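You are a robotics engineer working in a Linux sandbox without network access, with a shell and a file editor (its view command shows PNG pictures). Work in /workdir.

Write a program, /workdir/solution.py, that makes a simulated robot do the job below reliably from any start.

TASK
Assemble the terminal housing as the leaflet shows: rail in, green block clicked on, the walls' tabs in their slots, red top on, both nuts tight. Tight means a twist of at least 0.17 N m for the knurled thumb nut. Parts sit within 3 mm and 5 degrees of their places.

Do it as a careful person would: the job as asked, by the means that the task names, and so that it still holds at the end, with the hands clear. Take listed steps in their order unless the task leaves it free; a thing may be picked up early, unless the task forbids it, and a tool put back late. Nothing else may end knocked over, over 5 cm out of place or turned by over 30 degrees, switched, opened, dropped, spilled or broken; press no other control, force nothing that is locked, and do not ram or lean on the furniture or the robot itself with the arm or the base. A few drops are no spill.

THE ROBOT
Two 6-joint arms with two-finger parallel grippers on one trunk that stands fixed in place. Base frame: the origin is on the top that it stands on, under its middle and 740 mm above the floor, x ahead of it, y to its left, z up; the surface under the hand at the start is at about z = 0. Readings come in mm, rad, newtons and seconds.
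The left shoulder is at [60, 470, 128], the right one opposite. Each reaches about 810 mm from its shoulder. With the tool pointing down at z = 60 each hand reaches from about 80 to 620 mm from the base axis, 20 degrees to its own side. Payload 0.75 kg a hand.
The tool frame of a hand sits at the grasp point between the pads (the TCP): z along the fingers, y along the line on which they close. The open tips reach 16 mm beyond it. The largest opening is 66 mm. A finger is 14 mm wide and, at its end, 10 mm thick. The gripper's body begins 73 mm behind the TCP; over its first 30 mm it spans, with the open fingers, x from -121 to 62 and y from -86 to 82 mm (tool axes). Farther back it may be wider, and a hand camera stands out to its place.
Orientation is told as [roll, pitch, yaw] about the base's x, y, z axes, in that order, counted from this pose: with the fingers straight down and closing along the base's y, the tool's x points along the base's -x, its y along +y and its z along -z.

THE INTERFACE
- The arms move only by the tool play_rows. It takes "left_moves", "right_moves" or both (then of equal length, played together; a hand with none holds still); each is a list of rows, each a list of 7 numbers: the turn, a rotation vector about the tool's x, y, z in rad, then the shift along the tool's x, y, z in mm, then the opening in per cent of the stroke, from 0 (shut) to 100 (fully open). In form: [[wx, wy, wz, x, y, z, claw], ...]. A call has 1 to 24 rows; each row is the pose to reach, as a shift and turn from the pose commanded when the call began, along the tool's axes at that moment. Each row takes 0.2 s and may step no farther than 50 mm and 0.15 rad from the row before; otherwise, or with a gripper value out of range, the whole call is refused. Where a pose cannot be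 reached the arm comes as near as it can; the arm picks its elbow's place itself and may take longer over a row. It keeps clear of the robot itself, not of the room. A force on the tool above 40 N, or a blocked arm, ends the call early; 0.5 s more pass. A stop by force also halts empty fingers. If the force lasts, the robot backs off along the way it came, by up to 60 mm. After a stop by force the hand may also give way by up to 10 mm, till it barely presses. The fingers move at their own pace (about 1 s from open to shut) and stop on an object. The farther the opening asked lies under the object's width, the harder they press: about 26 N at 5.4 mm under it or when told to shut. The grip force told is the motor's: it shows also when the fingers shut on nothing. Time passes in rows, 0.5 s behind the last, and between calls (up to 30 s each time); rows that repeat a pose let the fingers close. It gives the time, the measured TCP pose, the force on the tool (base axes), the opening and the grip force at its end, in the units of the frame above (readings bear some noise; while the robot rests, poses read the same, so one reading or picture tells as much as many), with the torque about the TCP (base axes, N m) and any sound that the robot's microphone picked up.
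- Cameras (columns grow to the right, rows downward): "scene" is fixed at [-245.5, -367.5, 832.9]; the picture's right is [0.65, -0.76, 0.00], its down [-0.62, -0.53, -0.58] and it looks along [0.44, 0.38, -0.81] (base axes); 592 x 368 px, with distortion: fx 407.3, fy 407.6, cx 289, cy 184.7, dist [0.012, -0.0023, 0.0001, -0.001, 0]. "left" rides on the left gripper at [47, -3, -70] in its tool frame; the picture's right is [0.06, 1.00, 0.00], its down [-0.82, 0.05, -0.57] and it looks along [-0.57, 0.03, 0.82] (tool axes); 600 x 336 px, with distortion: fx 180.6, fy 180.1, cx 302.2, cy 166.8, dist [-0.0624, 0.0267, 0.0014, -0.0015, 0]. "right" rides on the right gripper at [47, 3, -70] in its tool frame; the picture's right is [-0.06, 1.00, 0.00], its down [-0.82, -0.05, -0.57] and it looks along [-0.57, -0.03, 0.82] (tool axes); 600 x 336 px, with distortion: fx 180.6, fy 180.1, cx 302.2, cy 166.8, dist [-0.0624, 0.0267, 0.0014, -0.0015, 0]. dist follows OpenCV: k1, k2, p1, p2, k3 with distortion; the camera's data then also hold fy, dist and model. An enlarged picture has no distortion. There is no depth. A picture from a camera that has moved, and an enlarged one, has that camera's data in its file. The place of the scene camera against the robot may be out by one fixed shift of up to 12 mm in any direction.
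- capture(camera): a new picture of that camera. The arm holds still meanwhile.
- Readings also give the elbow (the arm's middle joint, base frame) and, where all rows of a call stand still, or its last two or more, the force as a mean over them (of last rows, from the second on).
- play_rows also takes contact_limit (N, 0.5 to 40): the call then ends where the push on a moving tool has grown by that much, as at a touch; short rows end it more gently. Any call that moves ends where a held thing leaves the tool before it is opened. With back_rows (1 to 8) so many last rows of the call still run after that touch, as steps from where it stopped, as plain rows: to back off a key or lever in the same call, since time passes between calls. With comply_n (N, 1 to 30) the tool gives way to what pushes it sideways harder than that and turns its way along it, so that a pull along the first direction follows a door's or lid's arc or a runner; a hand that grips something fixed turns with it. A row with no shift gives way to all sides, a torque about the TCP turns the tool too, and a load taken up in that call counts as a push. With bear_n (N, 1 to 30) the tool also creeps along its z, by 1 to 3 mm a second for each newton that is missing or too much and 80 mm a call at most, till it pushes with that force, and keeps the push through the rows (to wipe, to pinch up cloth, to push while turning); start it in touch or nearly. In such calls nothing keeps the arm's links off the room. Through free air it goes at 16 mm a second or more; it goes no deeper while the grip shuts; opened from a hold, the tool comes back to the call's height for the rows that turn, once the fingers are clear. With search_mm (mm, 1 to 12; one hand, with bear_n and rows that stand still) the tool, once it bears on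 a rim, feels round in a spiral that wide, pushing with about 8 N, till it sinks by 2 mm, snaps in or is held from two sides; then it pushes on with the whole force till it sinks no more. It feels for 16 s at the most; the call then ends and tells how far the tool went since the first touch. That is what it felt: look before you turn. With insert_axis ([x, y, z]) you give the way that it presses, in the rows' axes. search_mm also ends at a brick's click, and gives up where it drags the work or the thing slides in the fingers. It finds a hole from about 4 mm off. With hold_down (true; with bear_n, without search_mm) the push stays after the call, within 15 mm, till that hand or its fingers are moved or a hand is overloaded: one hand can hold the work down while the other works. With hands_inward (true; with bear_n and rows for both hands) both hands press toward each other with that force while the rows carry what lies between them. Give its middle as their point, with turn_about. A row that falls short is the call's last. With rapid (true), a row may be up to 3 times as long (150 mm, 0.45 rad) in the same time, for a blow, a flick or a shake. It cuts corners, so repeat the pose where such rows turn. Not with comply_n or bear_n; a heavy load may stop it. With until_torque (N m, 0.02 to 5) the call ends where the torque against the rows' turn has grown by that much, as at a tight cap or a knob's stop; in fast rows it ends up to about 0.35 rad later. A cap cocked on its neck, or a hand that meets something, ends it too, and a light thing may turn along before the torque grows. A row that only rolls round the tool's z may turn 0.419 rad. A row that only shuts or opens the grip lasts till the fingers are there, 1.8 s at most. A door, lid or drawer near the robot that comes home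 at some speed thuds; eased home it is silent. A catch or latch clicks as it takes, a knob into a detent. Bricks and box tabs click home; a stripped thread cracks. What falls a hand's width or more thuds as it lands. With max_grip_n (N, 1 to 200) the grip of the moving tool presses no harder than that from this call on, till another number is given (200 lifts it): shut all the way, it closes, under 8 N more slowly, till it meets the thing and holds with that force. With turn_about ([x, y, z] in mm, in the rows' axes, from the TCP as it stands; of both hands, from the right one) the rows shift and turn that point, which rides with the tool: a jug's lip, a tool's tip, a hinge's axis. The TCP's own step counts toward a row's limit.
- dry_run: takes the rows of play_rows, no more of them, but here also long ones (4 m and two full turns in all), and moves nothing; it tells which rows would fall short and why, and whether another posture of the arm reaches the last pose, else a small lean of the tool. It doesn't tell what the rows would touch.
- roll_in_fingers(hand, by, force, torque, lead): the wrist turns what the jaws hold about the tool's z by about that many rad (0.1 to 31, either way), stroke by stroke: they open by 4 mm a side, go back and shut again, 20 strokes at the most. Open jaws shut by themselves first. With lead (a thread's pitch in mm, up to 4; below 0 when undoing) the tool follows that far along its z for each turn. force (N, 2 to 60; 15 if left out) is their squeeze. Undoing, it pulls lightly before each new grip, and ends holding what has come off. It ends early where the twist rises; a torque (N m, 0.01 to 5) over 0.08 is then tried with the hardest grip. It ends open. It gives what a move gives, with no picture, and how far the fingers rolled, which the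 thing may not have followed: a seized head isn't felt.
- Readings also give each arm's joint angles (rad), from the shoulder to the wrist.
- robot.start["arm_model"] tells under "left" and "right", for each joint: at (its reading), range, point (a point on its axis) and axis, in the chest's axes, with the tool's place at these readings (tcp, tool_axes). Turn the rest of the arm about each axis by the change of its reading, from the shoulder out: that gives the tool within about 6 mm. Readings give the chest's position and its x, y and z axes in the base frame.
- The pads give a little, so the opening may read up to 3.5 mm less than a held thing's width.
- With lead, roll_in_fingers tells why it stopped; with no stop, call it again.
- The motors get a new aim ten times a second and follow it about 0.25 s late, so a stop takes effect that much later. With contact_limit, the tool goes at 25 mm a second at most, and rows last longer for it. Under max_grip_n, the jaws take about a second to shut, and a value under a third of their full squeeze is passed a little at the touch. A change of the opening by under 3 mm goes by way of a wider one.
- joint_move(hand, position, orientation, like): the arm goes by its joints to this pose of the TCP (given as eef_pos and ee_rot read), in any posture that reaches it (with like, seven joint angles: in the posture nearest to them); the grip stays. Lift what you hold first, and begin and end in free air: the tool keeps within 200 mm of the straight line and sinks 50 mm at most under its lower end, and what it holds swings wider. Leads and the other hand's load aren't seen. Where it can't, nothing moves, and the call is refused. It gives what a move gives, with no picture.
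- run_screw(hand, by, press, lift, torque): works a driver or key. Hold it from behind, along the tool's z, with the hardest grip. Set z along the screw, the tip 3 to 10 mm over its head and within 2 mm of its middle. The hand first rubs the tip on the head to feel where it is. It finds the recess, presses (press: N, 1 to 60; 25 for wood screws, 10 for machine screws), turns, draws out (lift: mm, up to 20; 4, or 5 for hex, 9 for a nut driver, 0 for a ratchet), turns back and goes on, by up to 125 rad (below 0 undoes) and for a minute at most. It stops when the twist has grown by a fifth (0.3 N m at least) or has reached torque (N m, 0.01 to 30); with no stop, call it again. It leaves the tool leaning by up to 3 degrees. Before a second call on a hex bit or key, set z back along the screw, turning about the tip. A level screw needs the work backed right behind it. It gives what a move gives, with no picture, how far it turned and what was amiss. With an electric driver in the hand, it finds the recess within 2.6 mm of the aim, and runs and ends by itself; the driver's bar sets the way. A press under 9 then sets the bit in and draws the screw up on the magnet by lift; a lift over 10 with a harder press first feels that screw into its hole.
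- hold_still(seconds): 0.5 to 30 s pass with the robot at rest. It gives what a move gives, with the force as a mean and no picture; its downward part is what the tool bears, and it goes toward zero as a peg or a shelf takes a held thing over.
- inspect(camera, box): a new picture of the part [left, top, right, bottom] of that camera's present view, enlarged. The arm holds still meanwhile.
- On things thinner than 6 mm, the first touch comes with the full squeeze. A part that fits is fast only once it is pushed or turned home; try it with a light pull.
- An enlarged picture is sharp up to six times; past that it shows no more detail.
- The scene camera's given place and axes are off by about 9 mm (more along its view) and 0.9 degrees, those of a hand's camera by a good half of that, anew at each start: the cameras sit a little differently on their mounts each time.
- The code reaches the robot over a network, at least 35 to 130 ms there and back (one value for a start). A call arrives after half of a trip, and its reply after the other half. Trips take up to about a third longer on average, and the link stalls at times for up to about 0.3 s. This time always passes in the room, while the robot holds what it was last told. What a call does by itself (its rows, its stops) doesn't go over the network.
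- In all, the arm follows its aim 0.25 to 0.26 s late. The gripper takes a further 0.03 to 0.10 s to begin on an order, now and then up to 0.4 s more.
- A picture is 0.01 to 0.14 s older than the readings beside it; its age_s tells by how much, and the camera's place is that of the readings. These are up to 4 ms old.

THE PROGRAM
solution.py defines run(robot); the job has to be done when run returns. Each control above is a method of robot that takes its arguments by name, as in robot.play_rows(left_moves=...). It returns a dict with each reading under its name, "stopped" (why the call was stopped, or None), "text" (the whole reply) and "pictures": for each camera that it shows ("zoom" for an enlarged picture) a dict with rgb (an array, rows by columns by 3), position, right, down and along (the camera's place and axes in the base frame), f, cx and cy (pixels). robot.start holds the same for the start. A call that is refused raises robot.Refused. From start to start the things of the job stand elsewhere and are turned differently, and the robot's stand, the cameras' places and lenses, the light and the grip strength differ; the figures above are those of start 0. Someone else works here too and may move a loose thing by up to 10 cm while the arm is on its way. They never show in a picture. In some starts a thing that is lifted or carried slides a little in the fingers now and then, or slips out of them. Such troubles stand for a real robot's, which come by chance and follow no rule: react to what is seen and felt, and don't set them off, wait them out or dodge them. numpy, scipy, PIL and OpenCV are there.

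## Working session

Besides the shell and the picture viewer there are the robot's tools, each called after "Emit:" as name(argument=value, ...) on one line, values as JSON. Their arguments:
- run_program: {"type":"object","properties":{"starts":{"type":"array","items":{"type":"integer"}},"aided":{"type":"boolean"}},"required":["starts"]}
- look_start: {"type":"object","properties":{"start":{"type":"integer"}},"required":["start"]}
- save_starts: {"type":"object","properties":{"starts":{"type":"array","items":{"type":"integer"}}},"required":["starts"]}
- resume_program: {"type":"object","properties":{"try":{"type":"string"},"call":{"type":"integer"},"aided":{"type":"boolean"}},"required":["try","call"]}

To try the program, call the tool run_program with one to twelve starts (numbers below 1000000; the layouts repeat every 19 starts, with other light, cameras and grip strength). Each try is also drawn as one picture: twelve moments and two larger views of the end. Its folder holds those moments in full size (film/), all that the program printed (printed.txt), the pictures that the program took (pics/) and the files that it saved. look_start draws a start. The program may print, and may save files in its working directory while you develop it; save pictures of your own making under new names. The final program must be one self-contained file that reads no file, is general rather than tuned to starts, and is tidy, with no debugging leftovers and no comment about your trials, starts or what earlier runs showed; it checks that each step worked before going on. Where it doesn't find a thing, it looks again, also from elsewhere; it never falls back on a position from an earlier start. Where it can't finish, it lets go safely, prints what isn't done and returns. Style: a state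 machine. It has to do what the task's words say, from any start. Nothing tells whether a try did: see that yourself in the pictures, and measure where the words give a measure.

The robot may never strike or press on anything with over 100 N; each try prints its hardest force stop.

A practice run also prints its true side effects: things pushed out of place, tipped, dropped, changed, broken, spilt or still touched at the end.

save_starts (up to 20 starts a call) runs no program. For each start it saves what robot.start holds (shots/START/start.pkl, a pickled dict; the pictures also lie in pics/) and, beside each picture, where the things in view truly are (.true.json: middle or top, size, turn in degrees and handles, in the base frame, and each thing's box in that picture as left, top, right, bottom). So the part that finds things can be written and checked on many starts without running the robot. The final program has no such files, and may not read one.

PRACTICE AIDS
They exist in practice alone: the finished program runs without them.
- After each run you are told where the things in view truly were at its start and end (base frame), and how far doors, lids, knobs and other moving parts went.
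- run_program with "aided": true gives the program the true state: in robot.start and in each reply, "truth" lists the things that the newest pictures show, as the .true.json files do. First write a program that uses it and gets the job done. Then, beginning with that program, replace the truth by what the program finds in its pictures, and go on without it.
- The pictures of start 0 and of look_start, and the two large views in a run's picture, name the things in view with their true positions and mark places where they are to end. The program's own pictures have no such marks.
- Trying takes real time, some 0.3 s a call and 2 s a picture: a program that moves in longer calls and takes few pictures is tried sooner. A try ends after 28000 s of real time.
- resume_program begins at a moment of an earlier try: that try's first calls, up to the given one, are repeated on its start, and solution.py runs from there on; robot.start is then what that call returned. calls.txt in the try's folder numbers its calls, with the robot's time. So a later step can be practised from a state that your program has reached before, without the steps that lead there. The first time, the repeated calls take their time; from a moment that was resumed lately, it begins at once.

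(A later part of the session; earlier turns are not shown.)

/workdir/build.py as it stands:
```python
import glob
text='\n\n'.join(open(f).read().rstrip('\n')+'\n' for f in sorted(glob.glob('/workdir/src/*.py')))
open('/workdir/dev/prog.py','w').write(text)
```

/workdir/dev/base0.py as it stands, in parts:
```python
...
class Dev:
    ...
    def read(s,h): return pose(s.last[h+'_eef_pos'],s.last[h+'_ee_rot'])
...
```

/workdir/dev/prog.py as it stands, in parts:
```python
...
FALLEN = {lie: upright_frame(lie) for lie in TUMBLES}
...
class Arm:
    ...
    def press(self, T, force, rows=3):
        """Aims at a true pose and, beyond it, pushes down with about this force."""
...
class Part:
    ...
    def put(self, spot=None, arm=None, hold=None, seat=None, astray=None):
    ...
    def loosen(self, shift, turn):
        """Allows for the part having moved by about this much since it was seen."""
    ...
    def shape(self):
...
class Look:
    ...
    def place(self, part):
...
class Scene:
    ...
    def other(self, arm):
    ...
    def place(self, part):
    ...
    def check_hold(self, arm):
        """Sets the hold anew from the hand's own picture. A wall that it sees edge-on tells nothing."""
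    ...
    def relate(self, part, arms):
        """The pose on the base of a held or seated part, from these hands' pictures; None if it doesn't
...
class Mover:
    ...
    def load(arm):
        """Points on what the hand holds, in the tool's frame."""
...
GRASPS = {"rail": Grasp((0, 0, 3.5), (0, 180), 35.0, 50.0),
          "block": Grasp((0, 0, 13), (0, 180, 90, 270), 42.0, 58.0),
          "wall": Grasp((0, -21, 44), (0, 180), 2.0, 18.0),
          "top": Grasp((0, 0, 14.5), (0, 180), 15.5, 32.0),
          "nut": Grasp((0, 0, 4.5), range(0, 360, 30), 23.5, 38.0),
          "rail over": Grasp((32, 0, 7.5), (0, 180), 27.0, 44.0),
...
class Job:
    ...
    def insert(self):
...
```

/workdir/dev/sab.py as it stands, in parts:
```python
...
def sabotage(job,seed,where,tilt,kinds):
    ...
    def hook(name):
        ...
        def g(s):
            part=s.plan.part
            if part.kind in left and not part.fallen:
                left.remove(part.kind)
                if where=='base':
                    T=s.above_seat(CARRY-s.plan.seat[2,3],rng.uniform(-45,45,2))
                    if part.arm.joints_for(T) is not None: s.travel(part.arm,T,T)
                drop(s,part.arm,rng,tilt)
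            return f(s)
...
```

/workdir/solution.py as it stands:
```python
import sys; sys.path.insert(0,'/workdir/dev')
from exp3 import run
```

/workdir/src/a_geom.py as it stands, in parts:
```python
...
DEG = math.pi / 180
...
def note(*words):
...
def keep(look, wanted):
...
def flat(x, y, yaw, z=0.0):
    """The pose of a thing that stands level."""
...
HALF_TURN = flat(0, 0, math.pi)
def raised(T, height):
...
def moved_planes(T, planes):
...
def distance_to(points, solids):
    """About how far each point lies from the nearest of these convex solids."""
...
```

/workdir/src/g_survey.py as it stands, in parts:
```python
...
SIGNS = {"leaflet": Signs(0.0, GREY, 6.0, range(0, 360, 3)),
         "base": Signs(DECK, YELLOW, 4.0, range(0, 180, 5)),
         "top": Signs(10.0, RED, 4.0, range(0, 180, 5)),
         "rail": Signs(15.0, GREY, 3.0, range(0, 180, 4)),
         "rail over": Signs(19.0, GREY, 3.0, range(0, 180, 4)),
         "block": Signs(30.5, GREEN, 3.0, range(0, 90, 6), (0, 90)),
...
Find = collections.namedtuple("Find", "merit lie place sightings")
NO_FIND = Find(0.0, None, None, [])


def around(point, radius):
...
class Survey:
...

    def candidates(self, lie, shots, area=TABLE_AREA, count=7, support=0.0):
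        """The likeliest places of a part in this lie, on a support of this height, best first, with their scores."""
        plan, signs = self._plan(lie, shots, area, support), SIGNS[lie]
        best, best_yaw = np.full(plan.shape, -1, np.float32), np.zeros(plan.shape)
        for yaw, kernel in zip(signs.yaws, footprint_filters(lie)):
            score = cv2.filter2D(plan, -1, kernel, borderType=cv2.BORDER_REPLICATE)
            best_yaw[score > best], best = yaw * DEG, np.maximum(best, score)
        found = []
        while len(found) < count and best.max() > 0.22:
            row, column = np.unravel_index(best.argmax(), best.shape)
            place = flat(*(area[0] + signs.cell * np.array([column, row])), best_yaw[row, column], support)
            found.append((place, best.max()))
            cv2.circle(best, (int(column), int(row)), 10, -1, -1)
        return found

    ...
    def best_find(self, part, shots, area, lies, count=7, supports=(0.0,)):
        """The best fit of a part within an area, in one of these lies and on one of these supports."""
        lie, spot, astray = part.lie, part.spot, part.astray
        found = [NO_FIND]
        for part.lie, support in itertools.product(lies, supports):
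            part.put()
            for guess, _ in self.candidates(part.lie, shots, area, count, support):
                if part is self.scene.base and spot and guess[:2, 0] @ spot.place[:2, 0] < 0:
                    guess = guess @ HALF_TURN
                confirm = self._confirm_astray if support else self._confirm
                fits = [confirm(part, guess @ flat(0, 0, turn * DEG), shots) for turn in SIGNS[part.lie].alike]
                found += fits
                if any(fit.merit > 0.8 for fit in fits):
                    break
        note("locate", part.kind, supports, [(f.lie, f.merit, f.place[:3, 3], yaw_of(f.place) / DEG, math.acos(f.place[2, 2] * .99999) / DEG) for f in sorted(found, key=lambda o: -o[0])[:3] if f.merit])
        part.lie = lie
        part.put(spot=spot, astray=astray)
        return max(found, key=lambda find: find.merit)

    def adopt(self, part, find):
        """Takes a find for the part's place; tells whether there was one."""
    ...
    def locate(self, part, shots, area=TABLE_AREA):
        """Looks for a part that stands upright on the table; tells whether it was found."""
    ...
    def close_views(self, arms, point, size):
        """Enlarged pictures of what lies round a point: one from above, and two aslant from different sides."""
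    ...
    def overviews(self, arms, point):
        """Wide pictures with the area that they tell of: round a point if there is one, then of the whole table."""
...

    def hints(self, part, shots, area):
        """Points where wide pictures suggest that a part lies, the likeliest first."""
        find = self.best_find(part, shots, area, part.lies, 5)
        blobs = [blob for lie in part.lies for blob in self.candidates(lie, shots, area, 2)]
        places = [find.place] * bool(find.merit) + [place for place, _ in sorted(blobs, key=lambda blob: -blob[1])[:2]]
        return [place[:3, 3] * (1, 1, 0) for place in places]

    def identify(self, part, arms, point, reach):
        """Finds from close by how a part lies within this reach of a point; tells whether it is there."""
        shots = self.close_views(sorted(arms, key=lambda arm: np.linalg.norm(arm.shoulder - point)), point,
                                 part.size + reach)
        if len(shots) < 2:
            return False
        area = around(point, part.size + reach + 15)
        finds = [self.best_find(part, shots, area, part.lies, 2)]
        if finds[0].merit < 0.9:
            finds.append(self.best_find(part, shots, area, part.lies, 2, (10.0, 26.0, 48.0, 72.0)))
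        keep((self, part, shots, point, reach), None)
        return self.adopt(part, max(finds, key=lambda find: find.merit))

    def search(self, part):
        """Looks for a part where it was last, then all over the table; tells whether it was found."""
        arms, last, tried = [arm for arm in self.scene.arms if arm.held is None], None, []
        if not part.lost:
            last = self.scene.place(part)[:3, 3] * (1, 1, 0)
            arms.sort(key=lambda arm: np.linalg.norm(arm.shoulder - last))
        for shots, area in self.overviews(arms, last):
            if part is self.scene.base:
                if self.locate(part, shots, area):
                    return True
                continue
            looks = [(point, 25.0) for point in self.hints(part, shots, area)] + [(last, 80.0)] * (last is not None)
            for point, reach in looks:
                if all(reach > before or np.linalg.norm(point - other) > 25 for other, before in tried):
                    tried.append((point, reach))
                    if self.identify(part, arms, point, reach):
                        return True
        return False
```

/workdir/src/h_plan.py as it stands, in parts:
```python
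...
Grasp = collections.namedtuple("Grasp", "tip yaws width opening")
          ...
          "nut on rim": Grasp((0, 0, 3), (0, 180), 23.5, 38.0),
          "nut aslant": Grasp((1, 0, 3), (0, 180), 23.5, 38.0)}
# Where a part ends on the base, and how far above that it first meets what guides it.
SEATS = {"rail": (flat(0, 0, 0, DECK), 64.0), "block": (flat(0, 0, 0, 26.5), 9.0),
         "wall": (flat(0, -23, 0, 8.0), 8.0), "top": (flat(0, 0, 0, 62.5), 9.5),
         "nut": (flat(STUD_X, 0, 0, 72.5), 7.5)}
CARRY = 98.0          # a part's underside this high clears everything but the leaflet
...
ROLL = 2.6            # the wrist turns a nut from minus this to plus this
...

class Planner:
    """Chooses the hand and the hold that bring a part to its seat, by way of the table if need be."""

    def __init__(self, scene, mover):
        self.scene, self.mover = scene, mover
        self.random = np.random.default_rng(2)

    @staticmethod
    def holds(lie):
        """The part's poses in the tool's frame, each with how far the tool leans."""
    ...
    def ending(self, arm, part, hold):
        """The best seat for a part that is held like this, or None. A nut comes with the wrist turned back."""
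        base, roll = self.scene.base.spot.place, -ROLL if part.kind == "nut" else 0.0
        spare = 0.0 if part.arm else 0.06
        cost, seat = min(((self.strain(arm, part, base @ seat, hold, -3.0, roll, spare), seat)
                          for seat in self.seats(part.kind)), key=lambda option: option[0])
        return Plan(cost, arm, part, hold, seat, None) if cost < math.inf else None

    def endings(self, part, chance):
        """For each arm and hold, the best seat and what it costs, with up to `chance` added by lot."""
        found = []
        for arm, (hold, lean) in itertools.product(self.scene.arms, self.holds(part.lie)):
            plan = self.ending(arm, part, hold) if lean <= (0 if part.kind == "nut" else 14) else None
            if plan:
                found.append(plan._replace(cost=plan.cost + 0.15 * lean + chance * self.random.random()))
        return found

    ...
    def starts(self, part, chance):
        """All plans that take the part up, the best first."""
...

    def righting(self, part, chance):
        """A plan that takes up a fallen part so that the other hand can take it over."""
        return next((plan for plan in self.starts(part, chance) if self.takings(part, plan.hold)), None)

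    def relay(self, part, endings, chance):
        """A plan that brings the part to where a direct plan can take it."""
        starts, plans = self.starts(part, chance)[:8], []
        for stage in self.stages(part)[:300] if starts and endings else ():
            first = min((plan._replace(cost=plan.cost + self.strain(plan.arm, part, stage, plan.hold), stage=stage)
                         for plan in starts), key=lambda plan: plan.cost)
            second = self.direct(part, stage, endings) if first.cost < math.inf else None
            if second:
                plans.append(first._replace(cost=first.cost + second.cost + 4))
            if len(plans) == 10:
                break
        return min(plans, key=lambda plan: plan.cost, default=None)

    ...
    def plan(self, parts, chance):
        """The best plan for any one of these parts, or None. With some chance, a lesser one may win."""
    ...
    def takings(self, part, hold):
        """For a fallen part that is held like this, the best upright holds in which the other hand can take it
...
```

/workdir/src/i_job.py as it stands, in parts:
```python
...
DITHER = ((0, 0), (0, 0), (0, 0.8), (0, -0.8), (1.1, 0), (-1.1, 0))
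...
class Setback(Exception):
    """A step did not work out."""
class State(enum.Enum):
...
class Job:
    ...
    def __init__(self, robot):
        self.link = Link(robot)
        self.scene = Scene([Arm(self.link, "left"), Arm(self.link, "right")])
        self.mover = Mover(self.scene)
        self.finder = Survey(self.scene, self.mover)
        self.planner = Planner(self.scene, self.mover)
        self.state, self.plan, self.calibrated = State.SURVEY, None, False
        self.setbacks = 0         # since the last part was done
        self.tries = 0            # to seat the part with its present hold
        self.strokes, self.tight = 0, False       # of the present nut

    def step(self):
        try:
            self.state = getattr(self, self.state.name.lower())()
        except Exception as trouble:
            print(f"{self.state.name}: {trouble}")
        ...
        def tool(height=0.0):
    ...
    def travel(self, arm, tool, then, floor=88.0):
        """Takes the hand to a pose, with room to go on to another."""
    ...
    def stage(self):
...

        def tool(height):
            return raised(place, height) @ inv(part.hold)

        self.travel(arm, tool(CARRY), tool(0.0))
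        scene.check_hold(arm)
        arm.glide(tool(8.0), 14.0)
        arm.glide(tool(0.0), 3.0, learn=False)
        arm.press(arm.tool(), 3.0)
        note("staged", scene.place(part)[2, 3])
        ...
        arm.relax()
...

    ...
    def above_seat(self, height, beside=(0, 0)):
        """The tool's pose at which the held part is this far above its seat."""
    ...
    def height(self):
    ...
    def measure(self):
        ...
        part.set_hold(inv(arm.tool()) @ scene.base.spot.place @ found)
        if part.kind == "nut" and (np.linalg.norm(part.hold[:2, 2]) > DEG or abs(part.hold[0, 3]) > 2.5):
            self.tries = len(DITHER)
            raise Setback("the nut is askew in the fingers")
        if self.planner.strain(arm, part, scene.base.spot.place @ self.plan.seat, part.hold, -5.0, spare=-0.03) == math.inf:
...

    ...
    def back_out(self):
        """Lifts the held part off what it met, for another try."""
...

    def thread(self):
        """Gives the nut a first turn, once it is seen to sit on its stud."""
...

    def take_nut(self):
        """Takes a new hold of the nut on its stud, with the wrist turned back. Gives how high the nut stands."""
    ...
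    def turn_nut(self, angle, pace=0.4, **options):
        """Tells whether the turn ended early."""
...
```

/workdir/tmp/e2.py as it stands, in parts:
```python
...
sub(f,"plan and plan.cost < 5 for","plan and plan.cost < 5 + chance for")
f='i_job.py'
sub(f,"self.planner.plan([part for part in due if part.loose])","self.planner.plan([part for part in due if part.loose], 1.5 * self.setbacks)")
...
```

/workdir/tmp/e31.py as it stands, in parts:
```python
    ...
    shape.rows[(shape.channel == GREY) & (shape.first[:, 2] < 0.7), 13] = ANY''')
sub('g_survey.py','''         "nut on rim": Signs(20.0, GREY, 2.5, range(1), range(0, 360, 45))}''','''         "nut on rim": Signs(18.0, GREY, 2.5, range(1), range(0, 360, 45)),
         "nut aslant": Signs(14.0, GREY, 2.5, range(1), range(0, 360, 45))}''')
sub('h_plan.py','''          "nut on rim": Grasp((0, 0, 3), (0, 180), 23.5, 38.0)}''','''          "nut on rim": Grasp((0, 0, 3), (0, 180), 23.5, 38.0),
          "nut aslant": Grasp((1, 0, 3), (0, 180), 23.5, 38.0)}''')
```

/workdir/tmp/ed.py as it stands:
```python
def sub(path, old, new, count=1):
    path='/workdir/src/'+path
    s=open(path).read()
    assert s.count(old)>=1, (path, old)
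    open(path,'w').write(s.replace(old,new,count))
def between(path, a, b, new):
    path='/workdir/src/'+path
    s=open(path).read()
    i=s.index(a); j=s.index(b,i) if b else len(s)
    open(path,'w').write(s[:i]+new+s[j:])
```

```bash
cd /workdir; cat > tmp/e32.py <<'E'
from ed import *
# --- search
sub('g_survey.py','''    def candidates(self, lie, shots''','''    def _possible(self, lie, place):
        """Whether a part could lie here, off the robot's feet, the leaflet and its own twin."""
        scene, point = self.scene, place[:3, 3]
        taken = [(np.zeros(3), 55.0)] + [(arm.shoulder, 100.0) for arm in scene.arms]
        taken += [(scene.place(twin)[:3, 3], 12.0) for twin in scene.parts
                  if lie in twin.lies and not (twin.lost or twin.missing)]
        if not scene.leaflet.lost:
            if distance_to(point[None] + 10 * Z, moved_planes(scene.leaflet.spot.place, scene.leaflet.shape.solids)) < 0:
                return False
        return all(np.linalg.norm((point - centre)[:2]) > radius for centre, radius in taken)

    def candidates(self, lie, shots''')
sub('g_survey.py','''            found.append((place, best.max()))
''','''            if self._possible(lie, place):
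                found.append((place, best.max()))
''')
between('g_survey.py','''        for part.lie, support in itertools.product(lies, supports):''','''        note("locate"''','''        for part.lie, support in itertools.product(lies, supports):
            part.put()
            for guess, _ in self.candidates(part.lie, shots, area, count, support):
                if part is self.scene.base and spot and guess[:2, 0] @ spot.place[:2, 0] < 0:
                    guess = guess @ HALF_TURN
                confirm = self._confirm_astray if support else self._confirm
                fits = [confirm(part, guess @ flat(0, 0, turn * DEG), shots) for turn in SIGNS[part.lie].alike]
                part.put()
                found += [fit for fit in fits if fit.merit and self._possible(fit.lie, fit.place)]
                if any(fit.merit > SURE for fit in found if fit.lie == part.lie):
                    break
''')
sub('g_survey.py','''NO_FIND = Find(0.0, None, None, [])
''','''NO_FIND = Find(0.0, None, None, [])
SURE = 0.8            # a find of less merit may be something else
''')
between('g_survey.py','    def hints(',None,'''    def hints(self, part, shots, area):
        """Points where wide pictures suggest that a part lies, the likeliest first."""
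        find = self.best_find(part, shots, area, part.lies, 2)
        blobs = [blob for lie in part.lies for blob in self.candidates(lie, shots, area, 2)]
        places = [find.place] * (find.merit > SURE) + [place for place, _ in sorted(blobs, key=lambda blob: -blob[1])]
        return [place[:3, 3] * (1, 1, 0) for place in places[:len(part.lies) + 2]]

    def identify(self, part, arms, point, reach):
        """Finds from close by how a part lies within this reach of a point."""
        shots = self.close_views(sorted(arms, key=lambda arm: np.linalg.norm(arm.shoulder - point)), point,
                                 part.size + reach)
        if len(shots) < 2:
            return NO_FIND
        area = around(point, part.size + reach + 15)
        finds = [self.best_find(part, shots, area, part.lies, 2)]
        if finds[0].merit < 0.9:
            finds.append(self.best_find(part, shots, area, part.lies, 2, (12.0, 40.0, 72.0)))
        keep((self, part, shots, point, reach), None)
        return max(finds, key=lambda find: find.merit)

    def search(self, part):
        """Looks for a part where it was last, then all over the table; tells whether it was found."""
        arms, last, tried, best = [arm for arm in self.scene.arms if arm.held is None], None, [], NO_FIND
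        if not part.lost:
            last = self.scene.place(part)[:3, 3] * (1, 1, 0)
            arms.sort(key=lambda arm: np.linalg.norm(arm.shoulder - last))
        for shots, area in self.overviews(arms, last):
            if part is self.scene.base:
                if self.locate(part, shots, area):
                    return True
                continue
            looks = [(point, 25.0) for point in self.hints(part, shots, area)] + [(last, 80.0)] * (last is not None)
            for point, reach in looks:
                if all(reach > before or np.linalg.norm(point - other) > part.size for other, before in tried):
                    tried.append((point, reach))
                    best = max(best, self.identify(part, arms, point, reach), key=lambda find: find.merit)
                    if best.merit > SURE:
                        return self.adopt(part, best)
        return best.merit > 0.7 and self.adopt(part, best)
''')
# --- plans
sub('h_plan.py','''"nut aslant": Grasp((1, 0, 3)''','''"nut aslant": Grasp((-1.5, 0, 3)''')
sub('h_plan.py','''class Planner:
''','''def askew(lie, hold, offset=2.5):
    """Whether this is a hold of a nut that is no good for turning it."""
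    return lie == "nut" and (np.linalg.norm(hold[:2, 2]) > DEG or abs(hold[0, 3]) > offset)


def leaning(lie, hold):
    """Whether a fallen part in this hold can be stood upright by leaning the tool."""
    return (hold @ FALLEN[lie])[2, 2] < -math.cos(40 * DEG)


class Planner:
''')
sub('h_plan.py','''        base, roll = self.scene.base.spot.place, -ROLL if''','''        if askew(part.lie, hold):
            return None
        base, roll = self.scene.base.spot.place, -ROLL if''')
sub('h_plan.py','''if lean <= (0 if part.kind == "nut" else 14) else None''','''if lean <= 14 else None''')
between('h_plan.py','    def righting(','    def relay(','''    def righting(self, part, chance):
        """A plan that takes up a fallen part so that it can be stood up, or the other hand can take it over."""
        return next((plan for plan in self.starts(part, chance)
                     if leaning(part.lie, plan.hold) or self.takings(part, plan.hold)), None)

''')
# --- job
sub('i_job.py','''        self.tries = 0
        return State.HAND_OVER if part.fallen else State.STAGE if self.plan.seat is None else State.BRING
''','''        self.tries = 0
        if part.fallen:
            if leaning(part.lie, hold):
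                part.hold, part.lie = hold @ FALLEN[part.lie], part.kind
            return State.CHOOSE
        return State.STAGE if self.plan.seat is None else State.BRING
''')
sub('i_job.py','''        if part.kind == "nut" and (np.linalg.norm(part.hold[:2, 2]) > DEG or abs(part.hold[0, 3]) > 2.5):
            self.tries = len(DITHER)
            raise''','''        if askew(part.lie, part.hold, 4.5):
            raise''')
sub('i_job.py','''        scene.check_hold(arm)
        self.travel(arm, self.above_seat(CARRY''','''        scene.check_hold(arm)
        if askew(part.lie, part.hold):
            raise Setback("the nut is askew in the fingers")
        self.travel(arm, self.above_seat(CARRY''')
between('i_job.py','    def thread(','    def take_nut','''    def on_stud(self):
        """Whether the held nut is seen to be right over its stud and to have sunk onto it."""
        scene, arm = self.scene, self.plan.arm
        scene.base.loosen(0.7, 0.005)
        found = scene.relate(self.plan.part, [scene.other(arm), arm])
        if found is None:
            return False
        error = (found - self.plan.seat)[:3, 3]
        note("thread", error)
        return np.linalg.norm(error[:2]) + error[2] < SEATS["nut"][1] + 0.3 + 0.1 * self.tries

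    def thread(self):
        """Gives the nut a first turn, and keeps hold of it till it is seen to stay on its stud."""
        arm, part = self.plan.arm, self.plan.part
        arm.press(self.above_seat(self.height()), 4.0)
        if not self.on_stud():
            return self.back_out()
        self.turn_nut(ROLL - arm.aim[5], until_torque=0.2)
        if not self.on_stud():
            self.turn_nut(-ROLL - 0.2 - arm.aim[5])
            return self.back_out()
        part.put(seat=raised(self.plan.seat, SEATS["nut"][1] - 2))
        self.strokes, self.tight = 0, False
        return State.SCREW

''')
E
cd tmp; python3 e32.py; cd ..; python3 build.py; python3 tmp/lint.py | head; cat src/a_geom.py | sed -n 60,124p
```

```text
undefined []
unused defs ['align', 'choose', 'fetch', 'finish', 'hand_over', 'insert', 'recover', 'release', 'run', 'screw', 'survey', 'thread', 'tighten', 'verify']
unused names ['words']
long [1021, 1138, 1489, 1926, 2010, 2186]
    return pose(-T[:3, :3].T @ T[:3, 3], T[:3, :3].T)


def apply(T, points):
    return np.asarray(points, float) @ T[:3, :3].T + T[:3, 3]


def from_twist(twist):
    return pose(twist[:3], rot(twist[3:]))


def to_twist(T):
    return np.r_[T[:3, 3], rotvec(T[:3, :3])]


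def adjoint(T):
    A = np.zeros((6, 6))
    A[:3, :3] = A[3:, 3:] = T[:3, :3]
    A[:3, 3:] = np.cross(T[:3, 3], T[:3, :3].T).T
    return A


def unit(v):
    v = np.asarray(v, float)
    return v / np.maximum(np.linalg.norm(v, axis=-1, keepdims=True), 1e-9)


def spread(shift, turn):
    """A pose's covariance from its standard deviations (one number or three for each)."""
    return np.diag(np.r_[np.broadcast_to(shift, 3), np.broadcast_to(turn, 3)].astype(float) ** 2)


def box_planes(low, high):
    """A box as six half-spaces n . p + d <= 0."""
    return np.c_[np.r_[np.eye(3), -np.eye(3)], np.r_[-np.maximum(low, high), np.minimum(low, high)]]


def moved_planes(T, planes):
    normals = planes[..., :3] @ T[:3, :3].T
    return np.concatenate([normals, planes[..., 3:] - normals @ T[:3, 3:]], axis=-1)


def distance_to(points, solids):
    """About how far each point lies from the nearest of these convex solids."""
    return (np.einsum("...i,mji->...mj", points, solids[..., :3]) + solids[..., 3]).max(axis=-1).min(axis=-1)


def hidden(points, eye, solids):
    """Which points have one of the convex solids between them and the eye."""
    if len(solids) == 0 or len(points) == 0:
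        return np.zeros(len(points), bool)
    near = np.einsum("nk,mjk->nmj", points, solids[..., :3]) + solids[..., 3]
    far = solids[..., :3] @ eye + solids[..., 3]
    change = far - near
    change[np.abs(change) < 1e-9] = 1e-9
    share = -near / change
    enter = np.where(change < 0, share, 0).max(axis=2)
    leave = np.where(change > 0, share, 1).min(axis=2)
    return (enter < leave).any(axis=1)


def camera_pose(data):
    """A camera's pose as a picture's data give it."""
    u, _, v = np.linalg.svd(np.array([data["right"], data["down"], data["along"]]).T)
    return pose(data["position"], u @ v)
```

```bash
cd /workdir; python3 - <<'E'
s=open('dev/sab.py').read()
s=s.replace("if part.kind in left and not part.fallen:","if part.kind in left and not part.fallen and s.scene.place(part)[2,3]<130:")
open('dev/sab.py','w').write(s)
E
echo "import sys; sys.path.insert(0,'/workdir/dev')
from sab import *
run=make('table',0.6,['nut','nut','nut','nut'])" > solution.py
```

```text
(no output)
```

Emit:
run_program(starts=[8,9,10,11], aided=true)

```text
start 8: the program ran to its end; ended at 630 s after 313 calls; force stops 0; side effects: none; picture: runs/029_start8/film.png
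truly, at the start (base frame, mm): slotted housing base middle [280.0, -40.0, 40.0], turned -101.0 degrees; top hat rail middle [326.0, -310.0, 10.0], turned 110.0 degrees; bent housing wall middle [123.0, 149.0, 32.0], turned 2.0 degrees; bent housing wall middle [325.0, 245.0, 32.0], turned 172.0 degrees; housing top middle [88.0, -144.0, 15.0], turned 2.0 degrees; terminal block middle [415.0, 24.0, 16.0], turned 132.0 degrees; knurled thumb nut middle [406.0, -195.0, 8.0], turned -55.0 degrees; housing leaflet middle [612.0, -96.0, 133.0], turned -87.0 degrees
truly, at the end (base frame, mm): slotted housing base middle [280.0, -40.0, 40.0], turned -101.0 degrees; top hat rail middle [279.0, -39.0, 26.0], turned 79.0 degrees; bent housing wall middle [257.0, -36.0, 40.0], turned -101.0 degrees; bent housing wall middle [302.0, -44.0, 40.0], turned 79.0 degrees; housing top middle [279.0, -41.0, 78.0], turned 79.0 degrees; terminal block middle [279.0, -39.0, 42.0], turned 79.0 degrees; knurled thumb nut middle [91.0, -122.0, 10.0], turned -34.0 degrees; knurled thumb nut middle [406.0, -195.0, 8.0], turned -55.0 degrees
BRING: the held thing left the tool
The nut slipped from the right hand.
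SEARCH: can't multiply sequence by non-int of type 'numpy.bool'
SEARCH: can't multiply sequence by non-int of type 'numpy.bool'
SEARCH: can't multiply sequence by non-int of type 'numpy.bool'
SEARCH: can't multiply sequence by non-int of type 'numpy.bool'
SEARCH: can't multiply sequence by non-int of type 'numpy.bool'
SEARCH: can't multiply sequence by non-int of type 'numpy.bool'
SEARCH: can't multiply sequence by non-int of type 'numpy.bool'
SEARCH: can't multiply sequence by non-int of type 'numpy.bool'
SEARCH: can't multiply sequence by non-int of type 'numpy.bool'
SEARCH: can't multiply sequence by non-int of type 'numpy.bool'
SEARCH: can't multiply sequence by non-int of type 'numpy.bool'
SEARCH: can't multiply sequence by non-int of type 'numpy.bool'
SEARCH: can't multiply sequence by non-int of type 'numpy.bool'
Not done: nut, nut

start 9: the program ran to its end; ended at 1422 s after 708 calls; force stops 0; side effects: none; picture: runs/029_start9/film.png
truly, at the start (base frame, mm): slotted housing base middle [179.0, -54.0, 40.0], turned 81.0 degrees; top hat rail middle [-18.0, 136.0, 10.0], turned 97.0 degrees; bent housing wall middle [189.0, -258.0, 32.0], turned -89.0 degrees; bent housing wall middle [36.0, -261.0, 32.0], turned -158.0 degrees; housing top middle [107.0, 159.0, 15.0], turned 57.0 degrees; terminal block middle [383.0, -124.0, 16.0], turned -39.0 degrees; knurled thumb nut middle [376.0, 100.0, 8.0], turned 2.0 degrees; knurled thumb nut middle [261.0, 116.0, 8.0], turned 16.0 degrees
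truly, at the end (base frame, mm): slotted housing base middle [179.0, -54.0, 40.0], turned 81.0 degrees; top hat rail middle [-18.0, 136.0, 10.0], turned 97.0 degrees; bent housing wall middle [189.0, -258.0, 32.0], turned -89.0 degrees; bent housing wall middle [36.0, -261.0, 32.0], turned -158.0 degrees; housing top middle [107.0, 159.0, 15.0], turned 57.0 degrees; terminal block middle [383.0, -124.0, 16.0], turned -39.0 degrees; knurled thumb nut middle [376.0, 100.0, 8.0], turned 2.0 degrees; knurled thumb nut middle [261.0, 116.0, 8.0], turned 16.0 degrees
SEARCH: can't multiply sequence by non-int of type 'numpy.bool'
SEARCH: can't multiply sequence by non-int of type 'numpy.bool'
SEARCH: can't multiply sequence by non-int of type 'numpy.bool'
SEARCH: can't multiply sequence by non-int of type 'numpy.bool'
SEARCH: can't multiply sequence by non-int of type 'numpy.bool'
SEARCH: can't multiply sequence by non-int of type 'numpy.bool'
SEARCH: can't multiply sequence by non-int of type 'numpy.bool'
SEARCH: can't multiply sequence by non-int of type 'numpy.bool'
SEARCH: can't multiply sequence by non-int of type 'numpy.bool'
SEARCH: can't multiply sequence by non-int of type 'numpy.bool'
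SEARCH: can't multiply sequence by non-int of type 'numpy.bool'
SEARCH: can't multiply sequence by non-int of type 'numpy.bool'
SEARCH: can't multiply sequence by non-int of type 'numpy.bool'
SEARCH: can't multiply sequence by non-int of type 'numpy.bool'
Not done: rail, block, wall, wall, top, nut, nut

start 10: the program ran to its end; ended at 641 s after 328 calls; force stops 0; side effects: none; picture: runs/029_start10/film.png
truly, at the start (base frame, mm): slotted housing base middle [233.0, -24.0, 40.0], turned -74.0 degrees; top hat rail middle [454.0, -314.0, 10.0], turned 124.0 degrees; bent housing wall middle [243.0, 360.0, 32.0], turned 39.0 degrees; bent housing wall middle [385.0, 199.0, 32.0], turned -172.0 degrees; housing top middle [147.0, -246.0, 15.0], turned 20.0 degrees; terminal block middle [364.0, 17.0, 16.0], turned -25.0 degrees; knurled thumb nut middle [183.0, 126.0, 8.0], turned 127.0 degrees; knurled thumb nut middle [434.0, -199.0, 8.0], turned -89.0 degrees; housing leaflet middle [593.0, -12.0, 133.0], turned -90.0 degrees
truly, at the end (base frame, mm): slotted housing base middle [232.0, -24.0, 40.0], turned -74.0 degrees; top hat rail middle [233.0, -23.0, 26.0], turned -74.0 degrees; bent housing wall middle [211.0, -30.0, 40.0], turned -74.0 degrees; bent housing wall middle [254.0, -17.0, 40.0], turned 106.0 degrees; housing top middle [233.0, -23.0, 78.0], turned 106.0 degrees; terminal block middle [233.0, -23.0, 42.0], turned -74.0 degrees; knurled thumb nut middle [173.0, 63.0, 11.0], turned 81.0 degrees; knurled thumb nut middle [434.0, -199.0, 8.0], turned -89.0 degrees
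BRING: the held thing left the tool
The nut slipped from the left hand.
SEARCH: can't multiply sequence by non-int of type 'numpy.bool'
SEARCH: can't multiply sequence by non-int of type 'numpy.bool'
SEARCH: can't multiply sequence by non-int of type 'numpy.bool'
SEARCH: can't multiply sequence by non-int of type 'numpy.bool'
SEARCH: can't multiply sequence by non-int of type 'numpy.bool'
SEARCH: can't multiply sequence by non-int of type 'numpy.bool'
SEARCH: can't multiply sequence by non-int of type 'numpy.bool'
SEARCH: can't multiply sequence by non-int of type 'numpy.bool'
SEARCH: can't multiply sequence by non-int of type 'numpy.bool'
SEARCH: can't multiply sequence by non-int of type 'numpy.bool'
SEARCH: can't multiply sequence by non-int of type 'numpy.bool'
SEARCH: can't multiply sequence by non-int of type 'numpy.bool'
SEARCH: can't multiply sequence by non-int of type 'numpy.bool'
Not done: nut, nut

start 11: the program ran to its end; ended at 684 s after 344 calls; force stops 0; side effects: none; picture: runs/029_start11/film.png
truly, at the start (base frame, mm): slotted housing base middle [202.0, 40.0, 40.0], turned -86.0 degrees; top hat rail middle [376.0, -324.0, 10.0], turned 86.0 degrees; bent housing wall middle [217.0, 265.0, 32.0], turned -86.0 degrees; bent housing wall middle [334.0, 34.0, 32.0], turned -95.0 degrees; housing top middle [271.0, -167.0, 15.0], turned -176.0 degrees; terminal block middle [125.0, 212.0, 16.0], turned -114.0 degrees; knurled thumb nut middle [326.0, 157.0, 8.0], turned -116.0 degrees; knurled thumb nut middle [415.0, 94.0, 8.0], turned -138.0 degrees; housing leaflet middle [565.0, 27.0, 133.0], turned -85.0 degrees
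truly, at the end (base frame, mm): slotted housing base middle [202.0, 39.0, 40.0], turned -86.0 degrees; top hat rail middle [202.0, 40.0, 26.0], turned 94.0 degrees; bent housing wall middle [179.0, 38.0, 40.0], turned -86.0 degrees; bent housing wall middle [225.0, 41.0, 40.0], turned 94.0 degrees; housing top middle [201.0, 38.0, 78.0], turned -86.0 degrees; terminal block middle [202.0, 40.0, 42.0], turned -86.0 degrees; knurled thumb nut middle [215.0, 175.0, 8.0], turned 45.0 degrees; knurled thumb nut middle [412.0, 160.0, 8.0], turned -152.0 degrees
BRING: the held thing left the tool
The nut slipped from the left hand.
SEARCH: can't multiply sequence by non-int of type 'numpy.bool'
FETCH: the nut is not where it was
SEARCH: can't multiply sequence by non-int of type 'numpy.bool'
SEARCH: can't multiply sequence by non-int of type 'numpy.bool'
SEARCH: can't multiply sequence by non-int of type 'numpy.bool'
SEARCH: can't multiply sequence by non-int of type 'numpy.bool'
SEARCH: can't multiply sequence by non-int of type 'numpy.bool'
SEARCH: can't multiply sequence by non-int of type 'numpy.bool'
SEARCH: can't multiply sequence by non-int of type 'numpy.bool'
SEARCH: can't multiply sequence by non-int of type 'numpy.bool'
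SEARCH: can't multiply sequence by non-int of type 'numpy.bool'
SEARCH: can't multiply sequence by non-int of type 'numpy.bool'
SEARCH: can't multiply sequence by non-int of type 'numpy.bool'
Not done: nut, nut
```

```bash
cd /workdir; sed -i 's/places = \[find.place\] \* (find.merit > SURE) + \[place for place, _ in sorted(blobs, key=lambda blob: -blob\[1\])\]/blobs += [(find.place, 2.0)] if find.merit > SURE else []/; s/return \[place\[:3, 3\] \* (1, 1, 0) for place in places\[:len(part.lies) + 2\]\]/return [place[:3, 3] * (1, 1, 0) for place, _ in sorted(blobs, key=lambda blob: -blob[1])[:len(part.lies) + 2]]/' src/g_survey.py; python3 build.py; grep -A8 "def hints" src/g_survey.py; grep -E "locate|!!" runs/029_start9/notes.txt | head -20 | cut -c1-150
```

```text
    def hints(self, part, shots, area):
        """Points where wide pictures suggest that a part lies, the likeliest first."""
        find = self.best_find(part, shots, area, part.lies, 2)
        blobs = [blob for lie in part.lies for blob in self.candidates(lie, shots, area, 2)]
        blobs += [(find.place, 2.0)] if find.merit > SURE else []
        return [place[:3, 3] * (1, 1, 0) for place, _ in sorted(blobs, key=lambda blob: -blob[1])[:len(part.lies) + 2]]

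    def identify(self, part, arms, point, reach):
        """Finds from close by how a part lies within this reach of a point."""
22 locate base [0.00] [[base 1.00 [176.7 -57.1 -0.0] 82.34 0.26]]
24 locate base [0.00] [[base 1.00 [186.6 -51.6 -0.0] 83.85 0.26]]
26 locate base [0.00] [[base 1.00 [182.4 -51.6 -0.0] 75.91 0.26]]
31 locate base [0.00] [[base 1.00 [182.9 -48.2 -0.0] 75.87 0.26]]
31 locate leaflet [0.00] []
65 locate leaflet [0.00] []
65 locate rail [0.00] [[rail 0.99 [-20.5 136.8 0.0] 96.68 0.26]]
65 locate block [0.00] [[block 0.94 [384.8 -119.4 0.0] 141.43 0.26]]
65 locate wall [0.00] [[wall 0.85 [188.0 -257.0 0.0] -89.16 0.26]]
65 locate wall [0.00] [[wall 0.85 [35.8 -260.2 0.0] -158.23 0.26]]
65 locate top [0.00] [[top 0.99 [104.6 159.6 0.0] 56.79 0.26]]
65 locate nut [0.00] [[nut 1.00 [258.6 117.7 0.0] 0.00 0.26]]
65 locate nut [0.00] [[nut 1.00 [373.8 102.3 0.0] 0.00 0.26]]
86 locate leaflet [0.00] []
93 locate leaflet [0.00] []
93 locate leaflet [12.00 40.00 72.00] []
111 locate leaflet [0.00] [[leaflet 0.83 [-162.6 -22.5 -0.0] 86.88 0.26]]
111 !! SEARCH can't multiply sequence by non-int of type 'numpy.bool' Traceback (most recent call last):
131 locate leaflet [0.00] []
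138 locate leaflet [0.00] []
```

View /workdir/runs/029_start9/film.png

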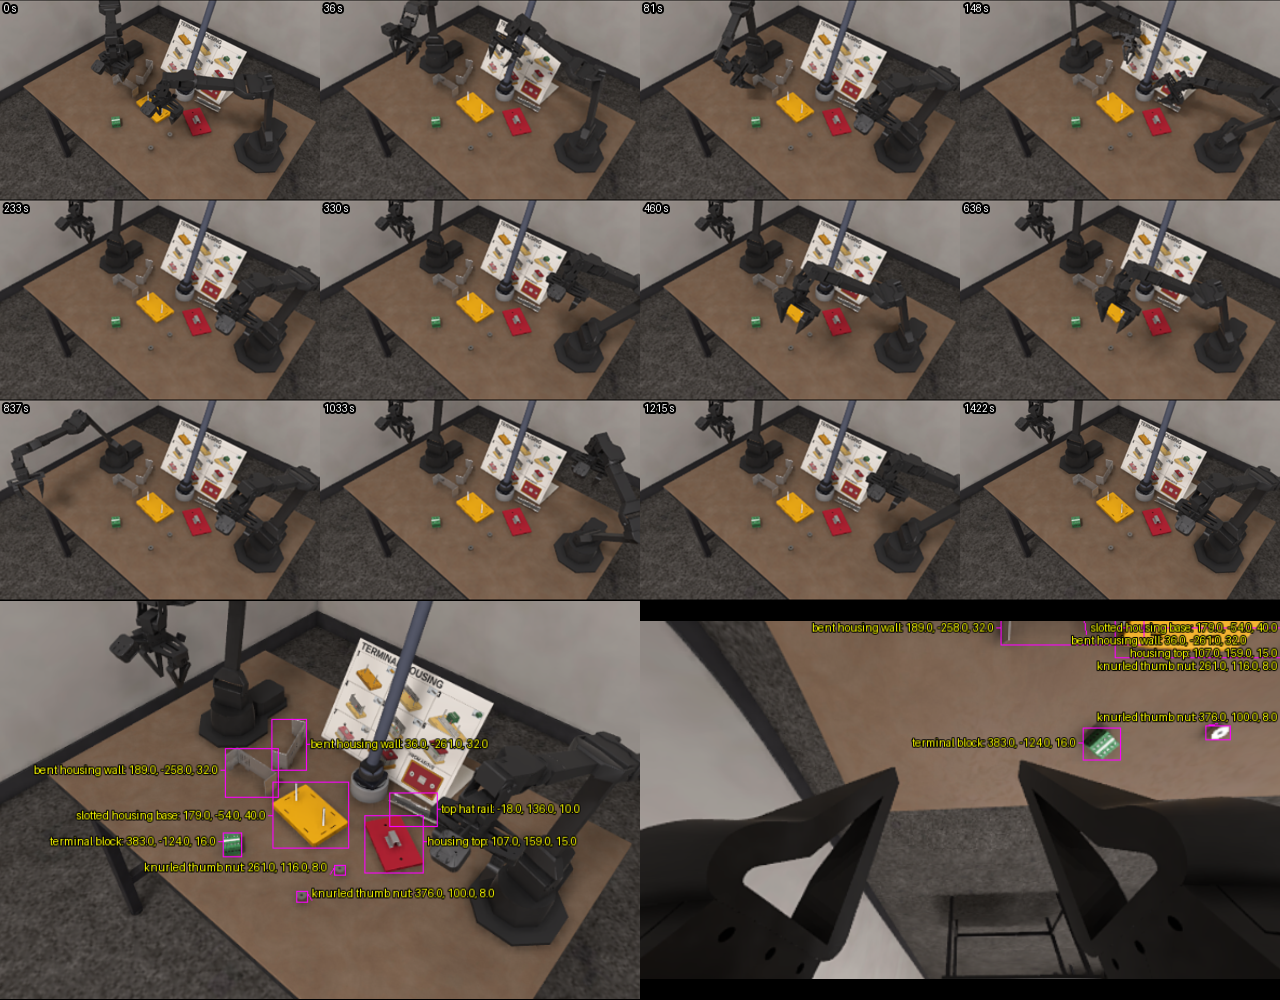

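```bash
cd /workdir; grep -h "locate leaflet" runs/0{18,19,20,21,26,28,29}*/notes.txt -H | grep -v "\[\]$" | awk '{print $1,$4,$5,$6,$7,$8,$9,$10}' | sed 's/runs.//; s/.notes.txt//' | cut -c1-80 | sort -u | head -50; grep -H "locate leaflet" runs/0{11,20}_start{9,104}/notes.txt 2>/dev/null| cut -c1-140;  cat runs/022_start123/printed.txt
```

```text
018_start0:26 1.00 [593.7 -57.2] -93.52   
018_start0:60 1.00 [597.4 -55.8] -93.13   
018_start1:28 1.00 [565.4 34.4] -94.02   
018_start1:66 1.00 [568.8 26.9] -94.73   
019_start2:29 1.00 [583.9 126.3] -100.34   
019_start2:65 1.00 [594.1 130.6] -98.12   
019_start3:27 1.00 [535.9 -0.2] -90.36   
019_start3:64 1.00 [537.9 -1.9] -91.30   
019_start4:28 1.00 [571.7 -141.7] -90.16   
019_start4:62 1.00 [572.8 -142.4] -87.81   
019_start5:31 1.00 [550.7 -22.6] -88.31   
019_start5:64 1.00 [565.4 -27.5] -89.22   
019_start6:30 1.00 [686.8 115.3] -89.60   
019_start6:64 0.98 [678.7 125.2] -88.80   
019_start7:31 1.00 [532.7 -55.7] -93.25   
019_start7:64 1.00 [513.9 -36.3] -89.32   
020_start102:28 1.00 [539.6 -47.3] -92.82   
020_start102:61 1.00 [519.5 -35.6] -89.35   
020_start103:29 1.00 [608.4 -95.4] -87.18   
020_start103:62 1.00 [614.7 -99.7] -86.28   
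020_start104:101 0.95 [-162.0 -23.3] 86.89   
020_start104:31 0.00      
020_start104:62 0.00      
020_start104:82 0.00      
020_start105:26 0.99 [588.0 -14.8] -89.49   
020_start105:61 1.00 [597.1 -13.2] -89.23   
020_start106:31 1.00 [571.4 25.3] -82.59   
020_start106:66 1.00 [570.0 29.7] -84.01   
020_start107:26 1.00 [613.9 34.5] -86.90   
020_start107:60 1.00 [613.6 41.7] -87.43   
020_start108:28 0.85 [627.4 -133.9] -91.16   
020_start108:60 1.00 [602.3 -132.4] -87.64   
020_start98:30 1.00 [531.3 -0.7] -89.64   
020_start98:64 1.00 [538.1 -3.6] -91.49   
021_start109:27 1.00 [661.9 10.5] -91.76   
021_start109:61 1.00 [656.1 9.5] -93.05   
021_start110:28 0.00      
021_start110:63 1.00 [680.1 9.3] -88.56   
021_start111:28 1.00 [661.4 54.9] -88.12   
021_start111:62 1.00 [656.3 50.5] -88.36   
021_start112:28 1.00 [509.8 -75.6] -90.49   
021_start112:63 1.00 [502.2 -91.9] -90.25   
021_start113:30 1.00 [615.0 106.6] -85.35   
021_start113:65 1.00 [613.9 112.6] -89.84   
021_start114:26 1.00 [591.2 -54.6] -93.08   
021_start114:58 1.00 [597.7 -55.4] -92.99   
021_start115:28 1.00 [572.0 34.7] -93.83   
021_start115:64 1.00 [566.3 27.0] -94.92   
021_start116:29 1.00 [590.6 120.1] -99.75   
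021_start116:65 1.00 [595.8 131.3] -98.79   
runs/020_start104/notes.txt:31 locate leaflet 0.00  
runs/020_start104/notes.txt:62 locate leaflet 0.00  
runs/020_start104/notes.txt:82 locate leaflet 0.00  
runs/020_start104/notes.txt:101 locate leaflet 0.95 [-162.0 -23.3] 86.89
A nut is turned with 0.28 N m.
FETCH: stopped in row 8 (left hand): the held thing left the tool; the commanded pose is now the measured one
The nut slipped from the left hand.
FETCH: the nut is not where it was
FETCH: the nut is not where it was
FETCH: the nut is not where it was
FETCH: the nut is not where it was
FETCH: the nut is not where it was
FETCH: the nut is not where it was
FETCH: the nut is not where it was
FETCH: the nut is not where it was
FETCH: the nut is not where it was
FETCH: the nut is not where it was
FETCH: the nut is not where it was
FETCH: the nut is not where it was
FETCH: the nut is not where it was
Not done: nut
```

```bash
cd /workdir; python3 - <<'E'
import sys; sys.path.insert(0,'tmp')
from ed import *
sub('g_survey.py','''            if part is self.scene.base:
                if self.locate(part, shots, area):''','''            if part.kind not in GRASPS:
                if self.locate(part, shots, area):''')
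E
python3 build.py; cat > tmp/n4.py <<'E'
from rl import *
for f in sorted(glob.glob('/workdir/runs/028*/nut_*.pkl'))[4::3]:
    job,part,last,views,close,point,ts=pickle.load(open(f,'rb'))
    t=ts[-1]; t0=time.time()
    print(f[-11:-4],t['tilt'],[[round(np.linalg.norm(p[:2]-t['centre'][:2])) for p in job.finder.hints(part,*v)] for v in (views[0],views[-1])],'%.0fs'%(time.time()-t0))
E
cd tmp; python3 n4.py
```

```text
5/nut_5 0 [[5, 6, 6, 4, 6, 112], [5, 4, 4, 4, 7, 107]] 22s
6/nut_1 0 [[5, 4, 4, 4, 6], [7, 7, 7, 7, 7, 309]] 20s
6/nut_4 0 [[8, 8, 8, 8, 8], [7, 8, 8, 8, 8, 336]] 17s
7/nut_2 90 [[5, 5, 3, 3, 3], [4, 5, 8, 8, 8, 430]] 16s
7/nut_5 50 [[254, 254, 254, 254, 255], [254, 254, 254, 254, 256, 4]] 17s
```

Emit:
run_program(starts=[8,9,10,11], aided=true)

```text
start 8: the program ran to its end; ended at 1539 s after 826 calls; force stops 0; side effects: none; picture: runs/030_start8/film.png
truly, at the start (base frame, mm): slotted housing base middle [280.0, -40.0, 40.0], turned -101.0 degrees; top hat rail middle [326.0, -310.0, 10.0], turned 110.0 degrees; bent housing wall middle [123.0, 149.0, 32.0], turned 2.0 degrees; bent housing wall middle [325.0, 245.0, 32.0], turned 172.0 degrees; housing top middle [88.0, -144.0, 15.0], turned 2.0 degrees; terminal block middle [415.0, 24.0, 16.0], turned 132.0 degrees; knurled thumb nut middle [406.0, -195.0, 8.0], turned -55.0 degrees; housing leaflet middle [612.0, -96.0, 133.0], turned -87.0 degrees
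truly, at the end (base frame, mm): slotted housing base middle [277.0, -39.0, 40.0], turned -100.0 degrees; top hat rail middle [277.0, -38.0, 26.0], turned 80.0 degrees; bent housing wall middle [254.0, -35.0, 40.0], turned -100.0 degrees; bent housing wall middle [299.0, -43.0, 40.0], turned 80.0 degrees; housing top middle [276.0, -39.0, 78.0], turned 80.0 degrees; terminal block middle [277.0, -38.0, 42.0], turned 80.0 degrees; knurled thumb nut middle [286.0, 15.0, 80.0], turned 137.0 degrees; knurled thumb nut middle [267.0, -93.0, 80.0], turned 92.0 degrees
FETCH: stopped in row 11 (left hand): the held thing left the tool; the commanded pose is now the measured one
The block slipped from the left hand.
FETCH: stopped in row 9 (left hand): the held thing left the tool; the commanded pose is now the measured one
The block slipped from the left hand.
BRING: the held thing left the tool
The nut slipped from the right hand.
A nut is turned with 0.31 N m.
BRING: the held thing left the tool
The nut slipped from the right hand.
FETCH: the nut is not where it was
BRING: the held thing left the tool
The nut slipped from the right hand.
A nut is turned with 0.35 N m.
The housing is assembled and both nuts are tight.

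start 9: the program ran to its end; ended at 1395 s after 708 calls; force stops 0; side effects: none; picture: runs/030_start9/film.png
truly, at the start (base frame, mm): slotted housing base middle [179.0, -54.0, 40.0], turned 81.0 degrees; top hat rail middle [-18.0, 136.0, 10.0], turned 97.0 degrees; bent housing wall middle [189.0, -258.0, 32.0], turned -89.0 degrees; bent housing wall middle [36.0, -261.0, 32.0], turned -158.0 degrees; housing top middle [107.0, 159.0, 15.0], turned 57.0 degrees; terminal block middle [383.0, -124.0, 16.0], turned -39.0 degrees; knurled thumb nut middle [376.0, 100.0, 8.0], turned 2.0 degrees; knurled thumb nut middle [261.0, 116.0, 8.0], turned 16.0 degrees
truly, at the end (base frame, mm): slotted housing base middle [180.0, -54.0, 40.0], turned 81.0 degrees; bent housing wall middle [157.0, -51.0, 40.0], turned -99.0 degrees; bent housing wall middle [201.0, -58.0, 40.0], turned 81.0 degrees; housing top middle [180.0, -55.0, 78.0], turned 81.0 degrees; terminal block middle [179.0, -55.0, 42.0], turned 81.0 degrees; knurled thumb nut middle [188.0, 0.0, 80.0], turned -97.0 degrees; knurled thumb nut middle [171.0, -109.0, 80.0], turned 89.0 degrees
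BRING: the held thing left the tool
The nut slipped from the left hand.
BRING: the held thing left the tool
The nut slipped from the left hand.
A nut is turned with 0.31 N m.
BRING: the held thing left the tool
The nut slipped from the left hand.
A nut is turned with 0.29 N m.
The housing is assembled and both nuts are tight.

start 10: the program ran to its end; ended at 1188 s after 631 calls; force stops 0; side effects: none; picture: runs/030_start10/film.png
truly, at the start (base frame, mm): slotted housing base middle [233.0, -24.0, 40.0], turned -74.0 degrees; top hat rail middle [454.0, -314.0, 10.0], turned 124.0 degrees; bent housing wall middle [243.0, 360.0, 32.0], turned 39.0 degrees; bent housing wall middle [385.0, 199.0, 32.0], turned -172.0 degrees; housing top middle [147.0, -246.0, 15.0], turned 20.0 degrees; terminal block middle [364.0, 17.0, 16.0], turned -25.0 degrees; knurled thumb nut middle [183.0, 126.0, 8.0], turned 127.0 degrees; knurled thumb nut middle [434.0, -199.0, 8.0], turned -89.0 degrees; housing leaflet middle [593.0, -12.0, 133.0], turned -90.0 degrees
truly, at the end (base frame, mm): slotted housing base middle [233.0, -20.0, 40.0], turned -75.0 degrees; top hat rail middle [233.0, -21.0, 26.0], turned -74.0 degrees; bent housing wall middle [211.0, -26.0, 40.0], turned -75.0 degrees; bent housing wall middle [255.0, -15.0, 40.0], turned 106.0 degrees; housing top middle [232.0, -21.0, 78.0], turned 105.0 degrees; terminal block middle [233.0, -21.0, 42.0], turned -74.0 degrees; knurled thumb nut middle [118.0, 14.0, 11.0], turned 31.0 degrees; knurled thumb nut middle [218.0, 33.0, 80.0], turned 140.0 degrees
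BRING: the held thing left the tool
The nut slipped from the left hand.
BRING: the held thing left the tool
The nut slipped from the right hand.
A nut is turned with 0.27 N m.
BRING: the held thing left the tool
The nut slipped from the right hand.
CHOOSE: no nut within reach
CHOOSE: no nut within reach
CHOOSE: no nut within reach
Not done: nut

start 11: the program ran to its end; ended at 867 s after 367 calls; force stops 0; side effects: none; picture: runs/030_start11/film.png
truly, at the start (base frame, mm): slotted housing base middle [202.0, 40.0, 40.0], turned -86.0 degrees; top hat rail middle [376.0, -324.0, 10.0], turned 86.0 degrees; bent housing wall middle [217.0, 265.0, 32.0], turned -86.0 degrees; bent housing wall middle [334.0, 34.0, 32.0], turned -95.0 degrees; housing top middle [271.0, -167.0, 15.0], turned -176.0 degrees; terminal block middle [125.0, 212.0, 16.0], turned -114.0 degrees; knurled thumb nut middle [326.0, 157.0, 8.0], turned -116.0 degrees; knurled thumb nut middle [415.0, 94.0, 8.0], turned -138.0 degrees; housing leaflet middle [565.0, 27.0, 133.0], turned -85.0 degrees
truly, at the end (base frame, mm): slotted housing base middle [202.0, 40.0, 40.0], turned -86.0 degrees; top hat rail middle [202.0, 39.0, 26.0], turned 94.0 degrees; bent housing wall middle [179.0, 38.0, 40.0], turned -86.0 degrees; bent housing wall middle [225.0, 41.0, 40.0], turned 95.0 degrees; housing top middle [202.0, 39.0, 78.0], turned -86.0 degrees; terminal block middle [202.0, 39.0, 42.0], turned -86.0 degrees; knurled thumb nut middle [459.0, 3.0, 11.0], turned -61.0 degrees; knurled thumb nut middle [418.0, -32.0, 11.0], turned 83.0 degrees
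BRING: the held thing left the tool
The nut slipped from the left hand.
BRING: the held thing left the tool
The nut slipped from the left hand.
BRING: the held thing left the tool
The nut slipped from the left hand.
CHOOSE: no nut within reach
CHOOSE: no nut within reach
CHOOSE: no nut within reach
Not done: nut, nut
```

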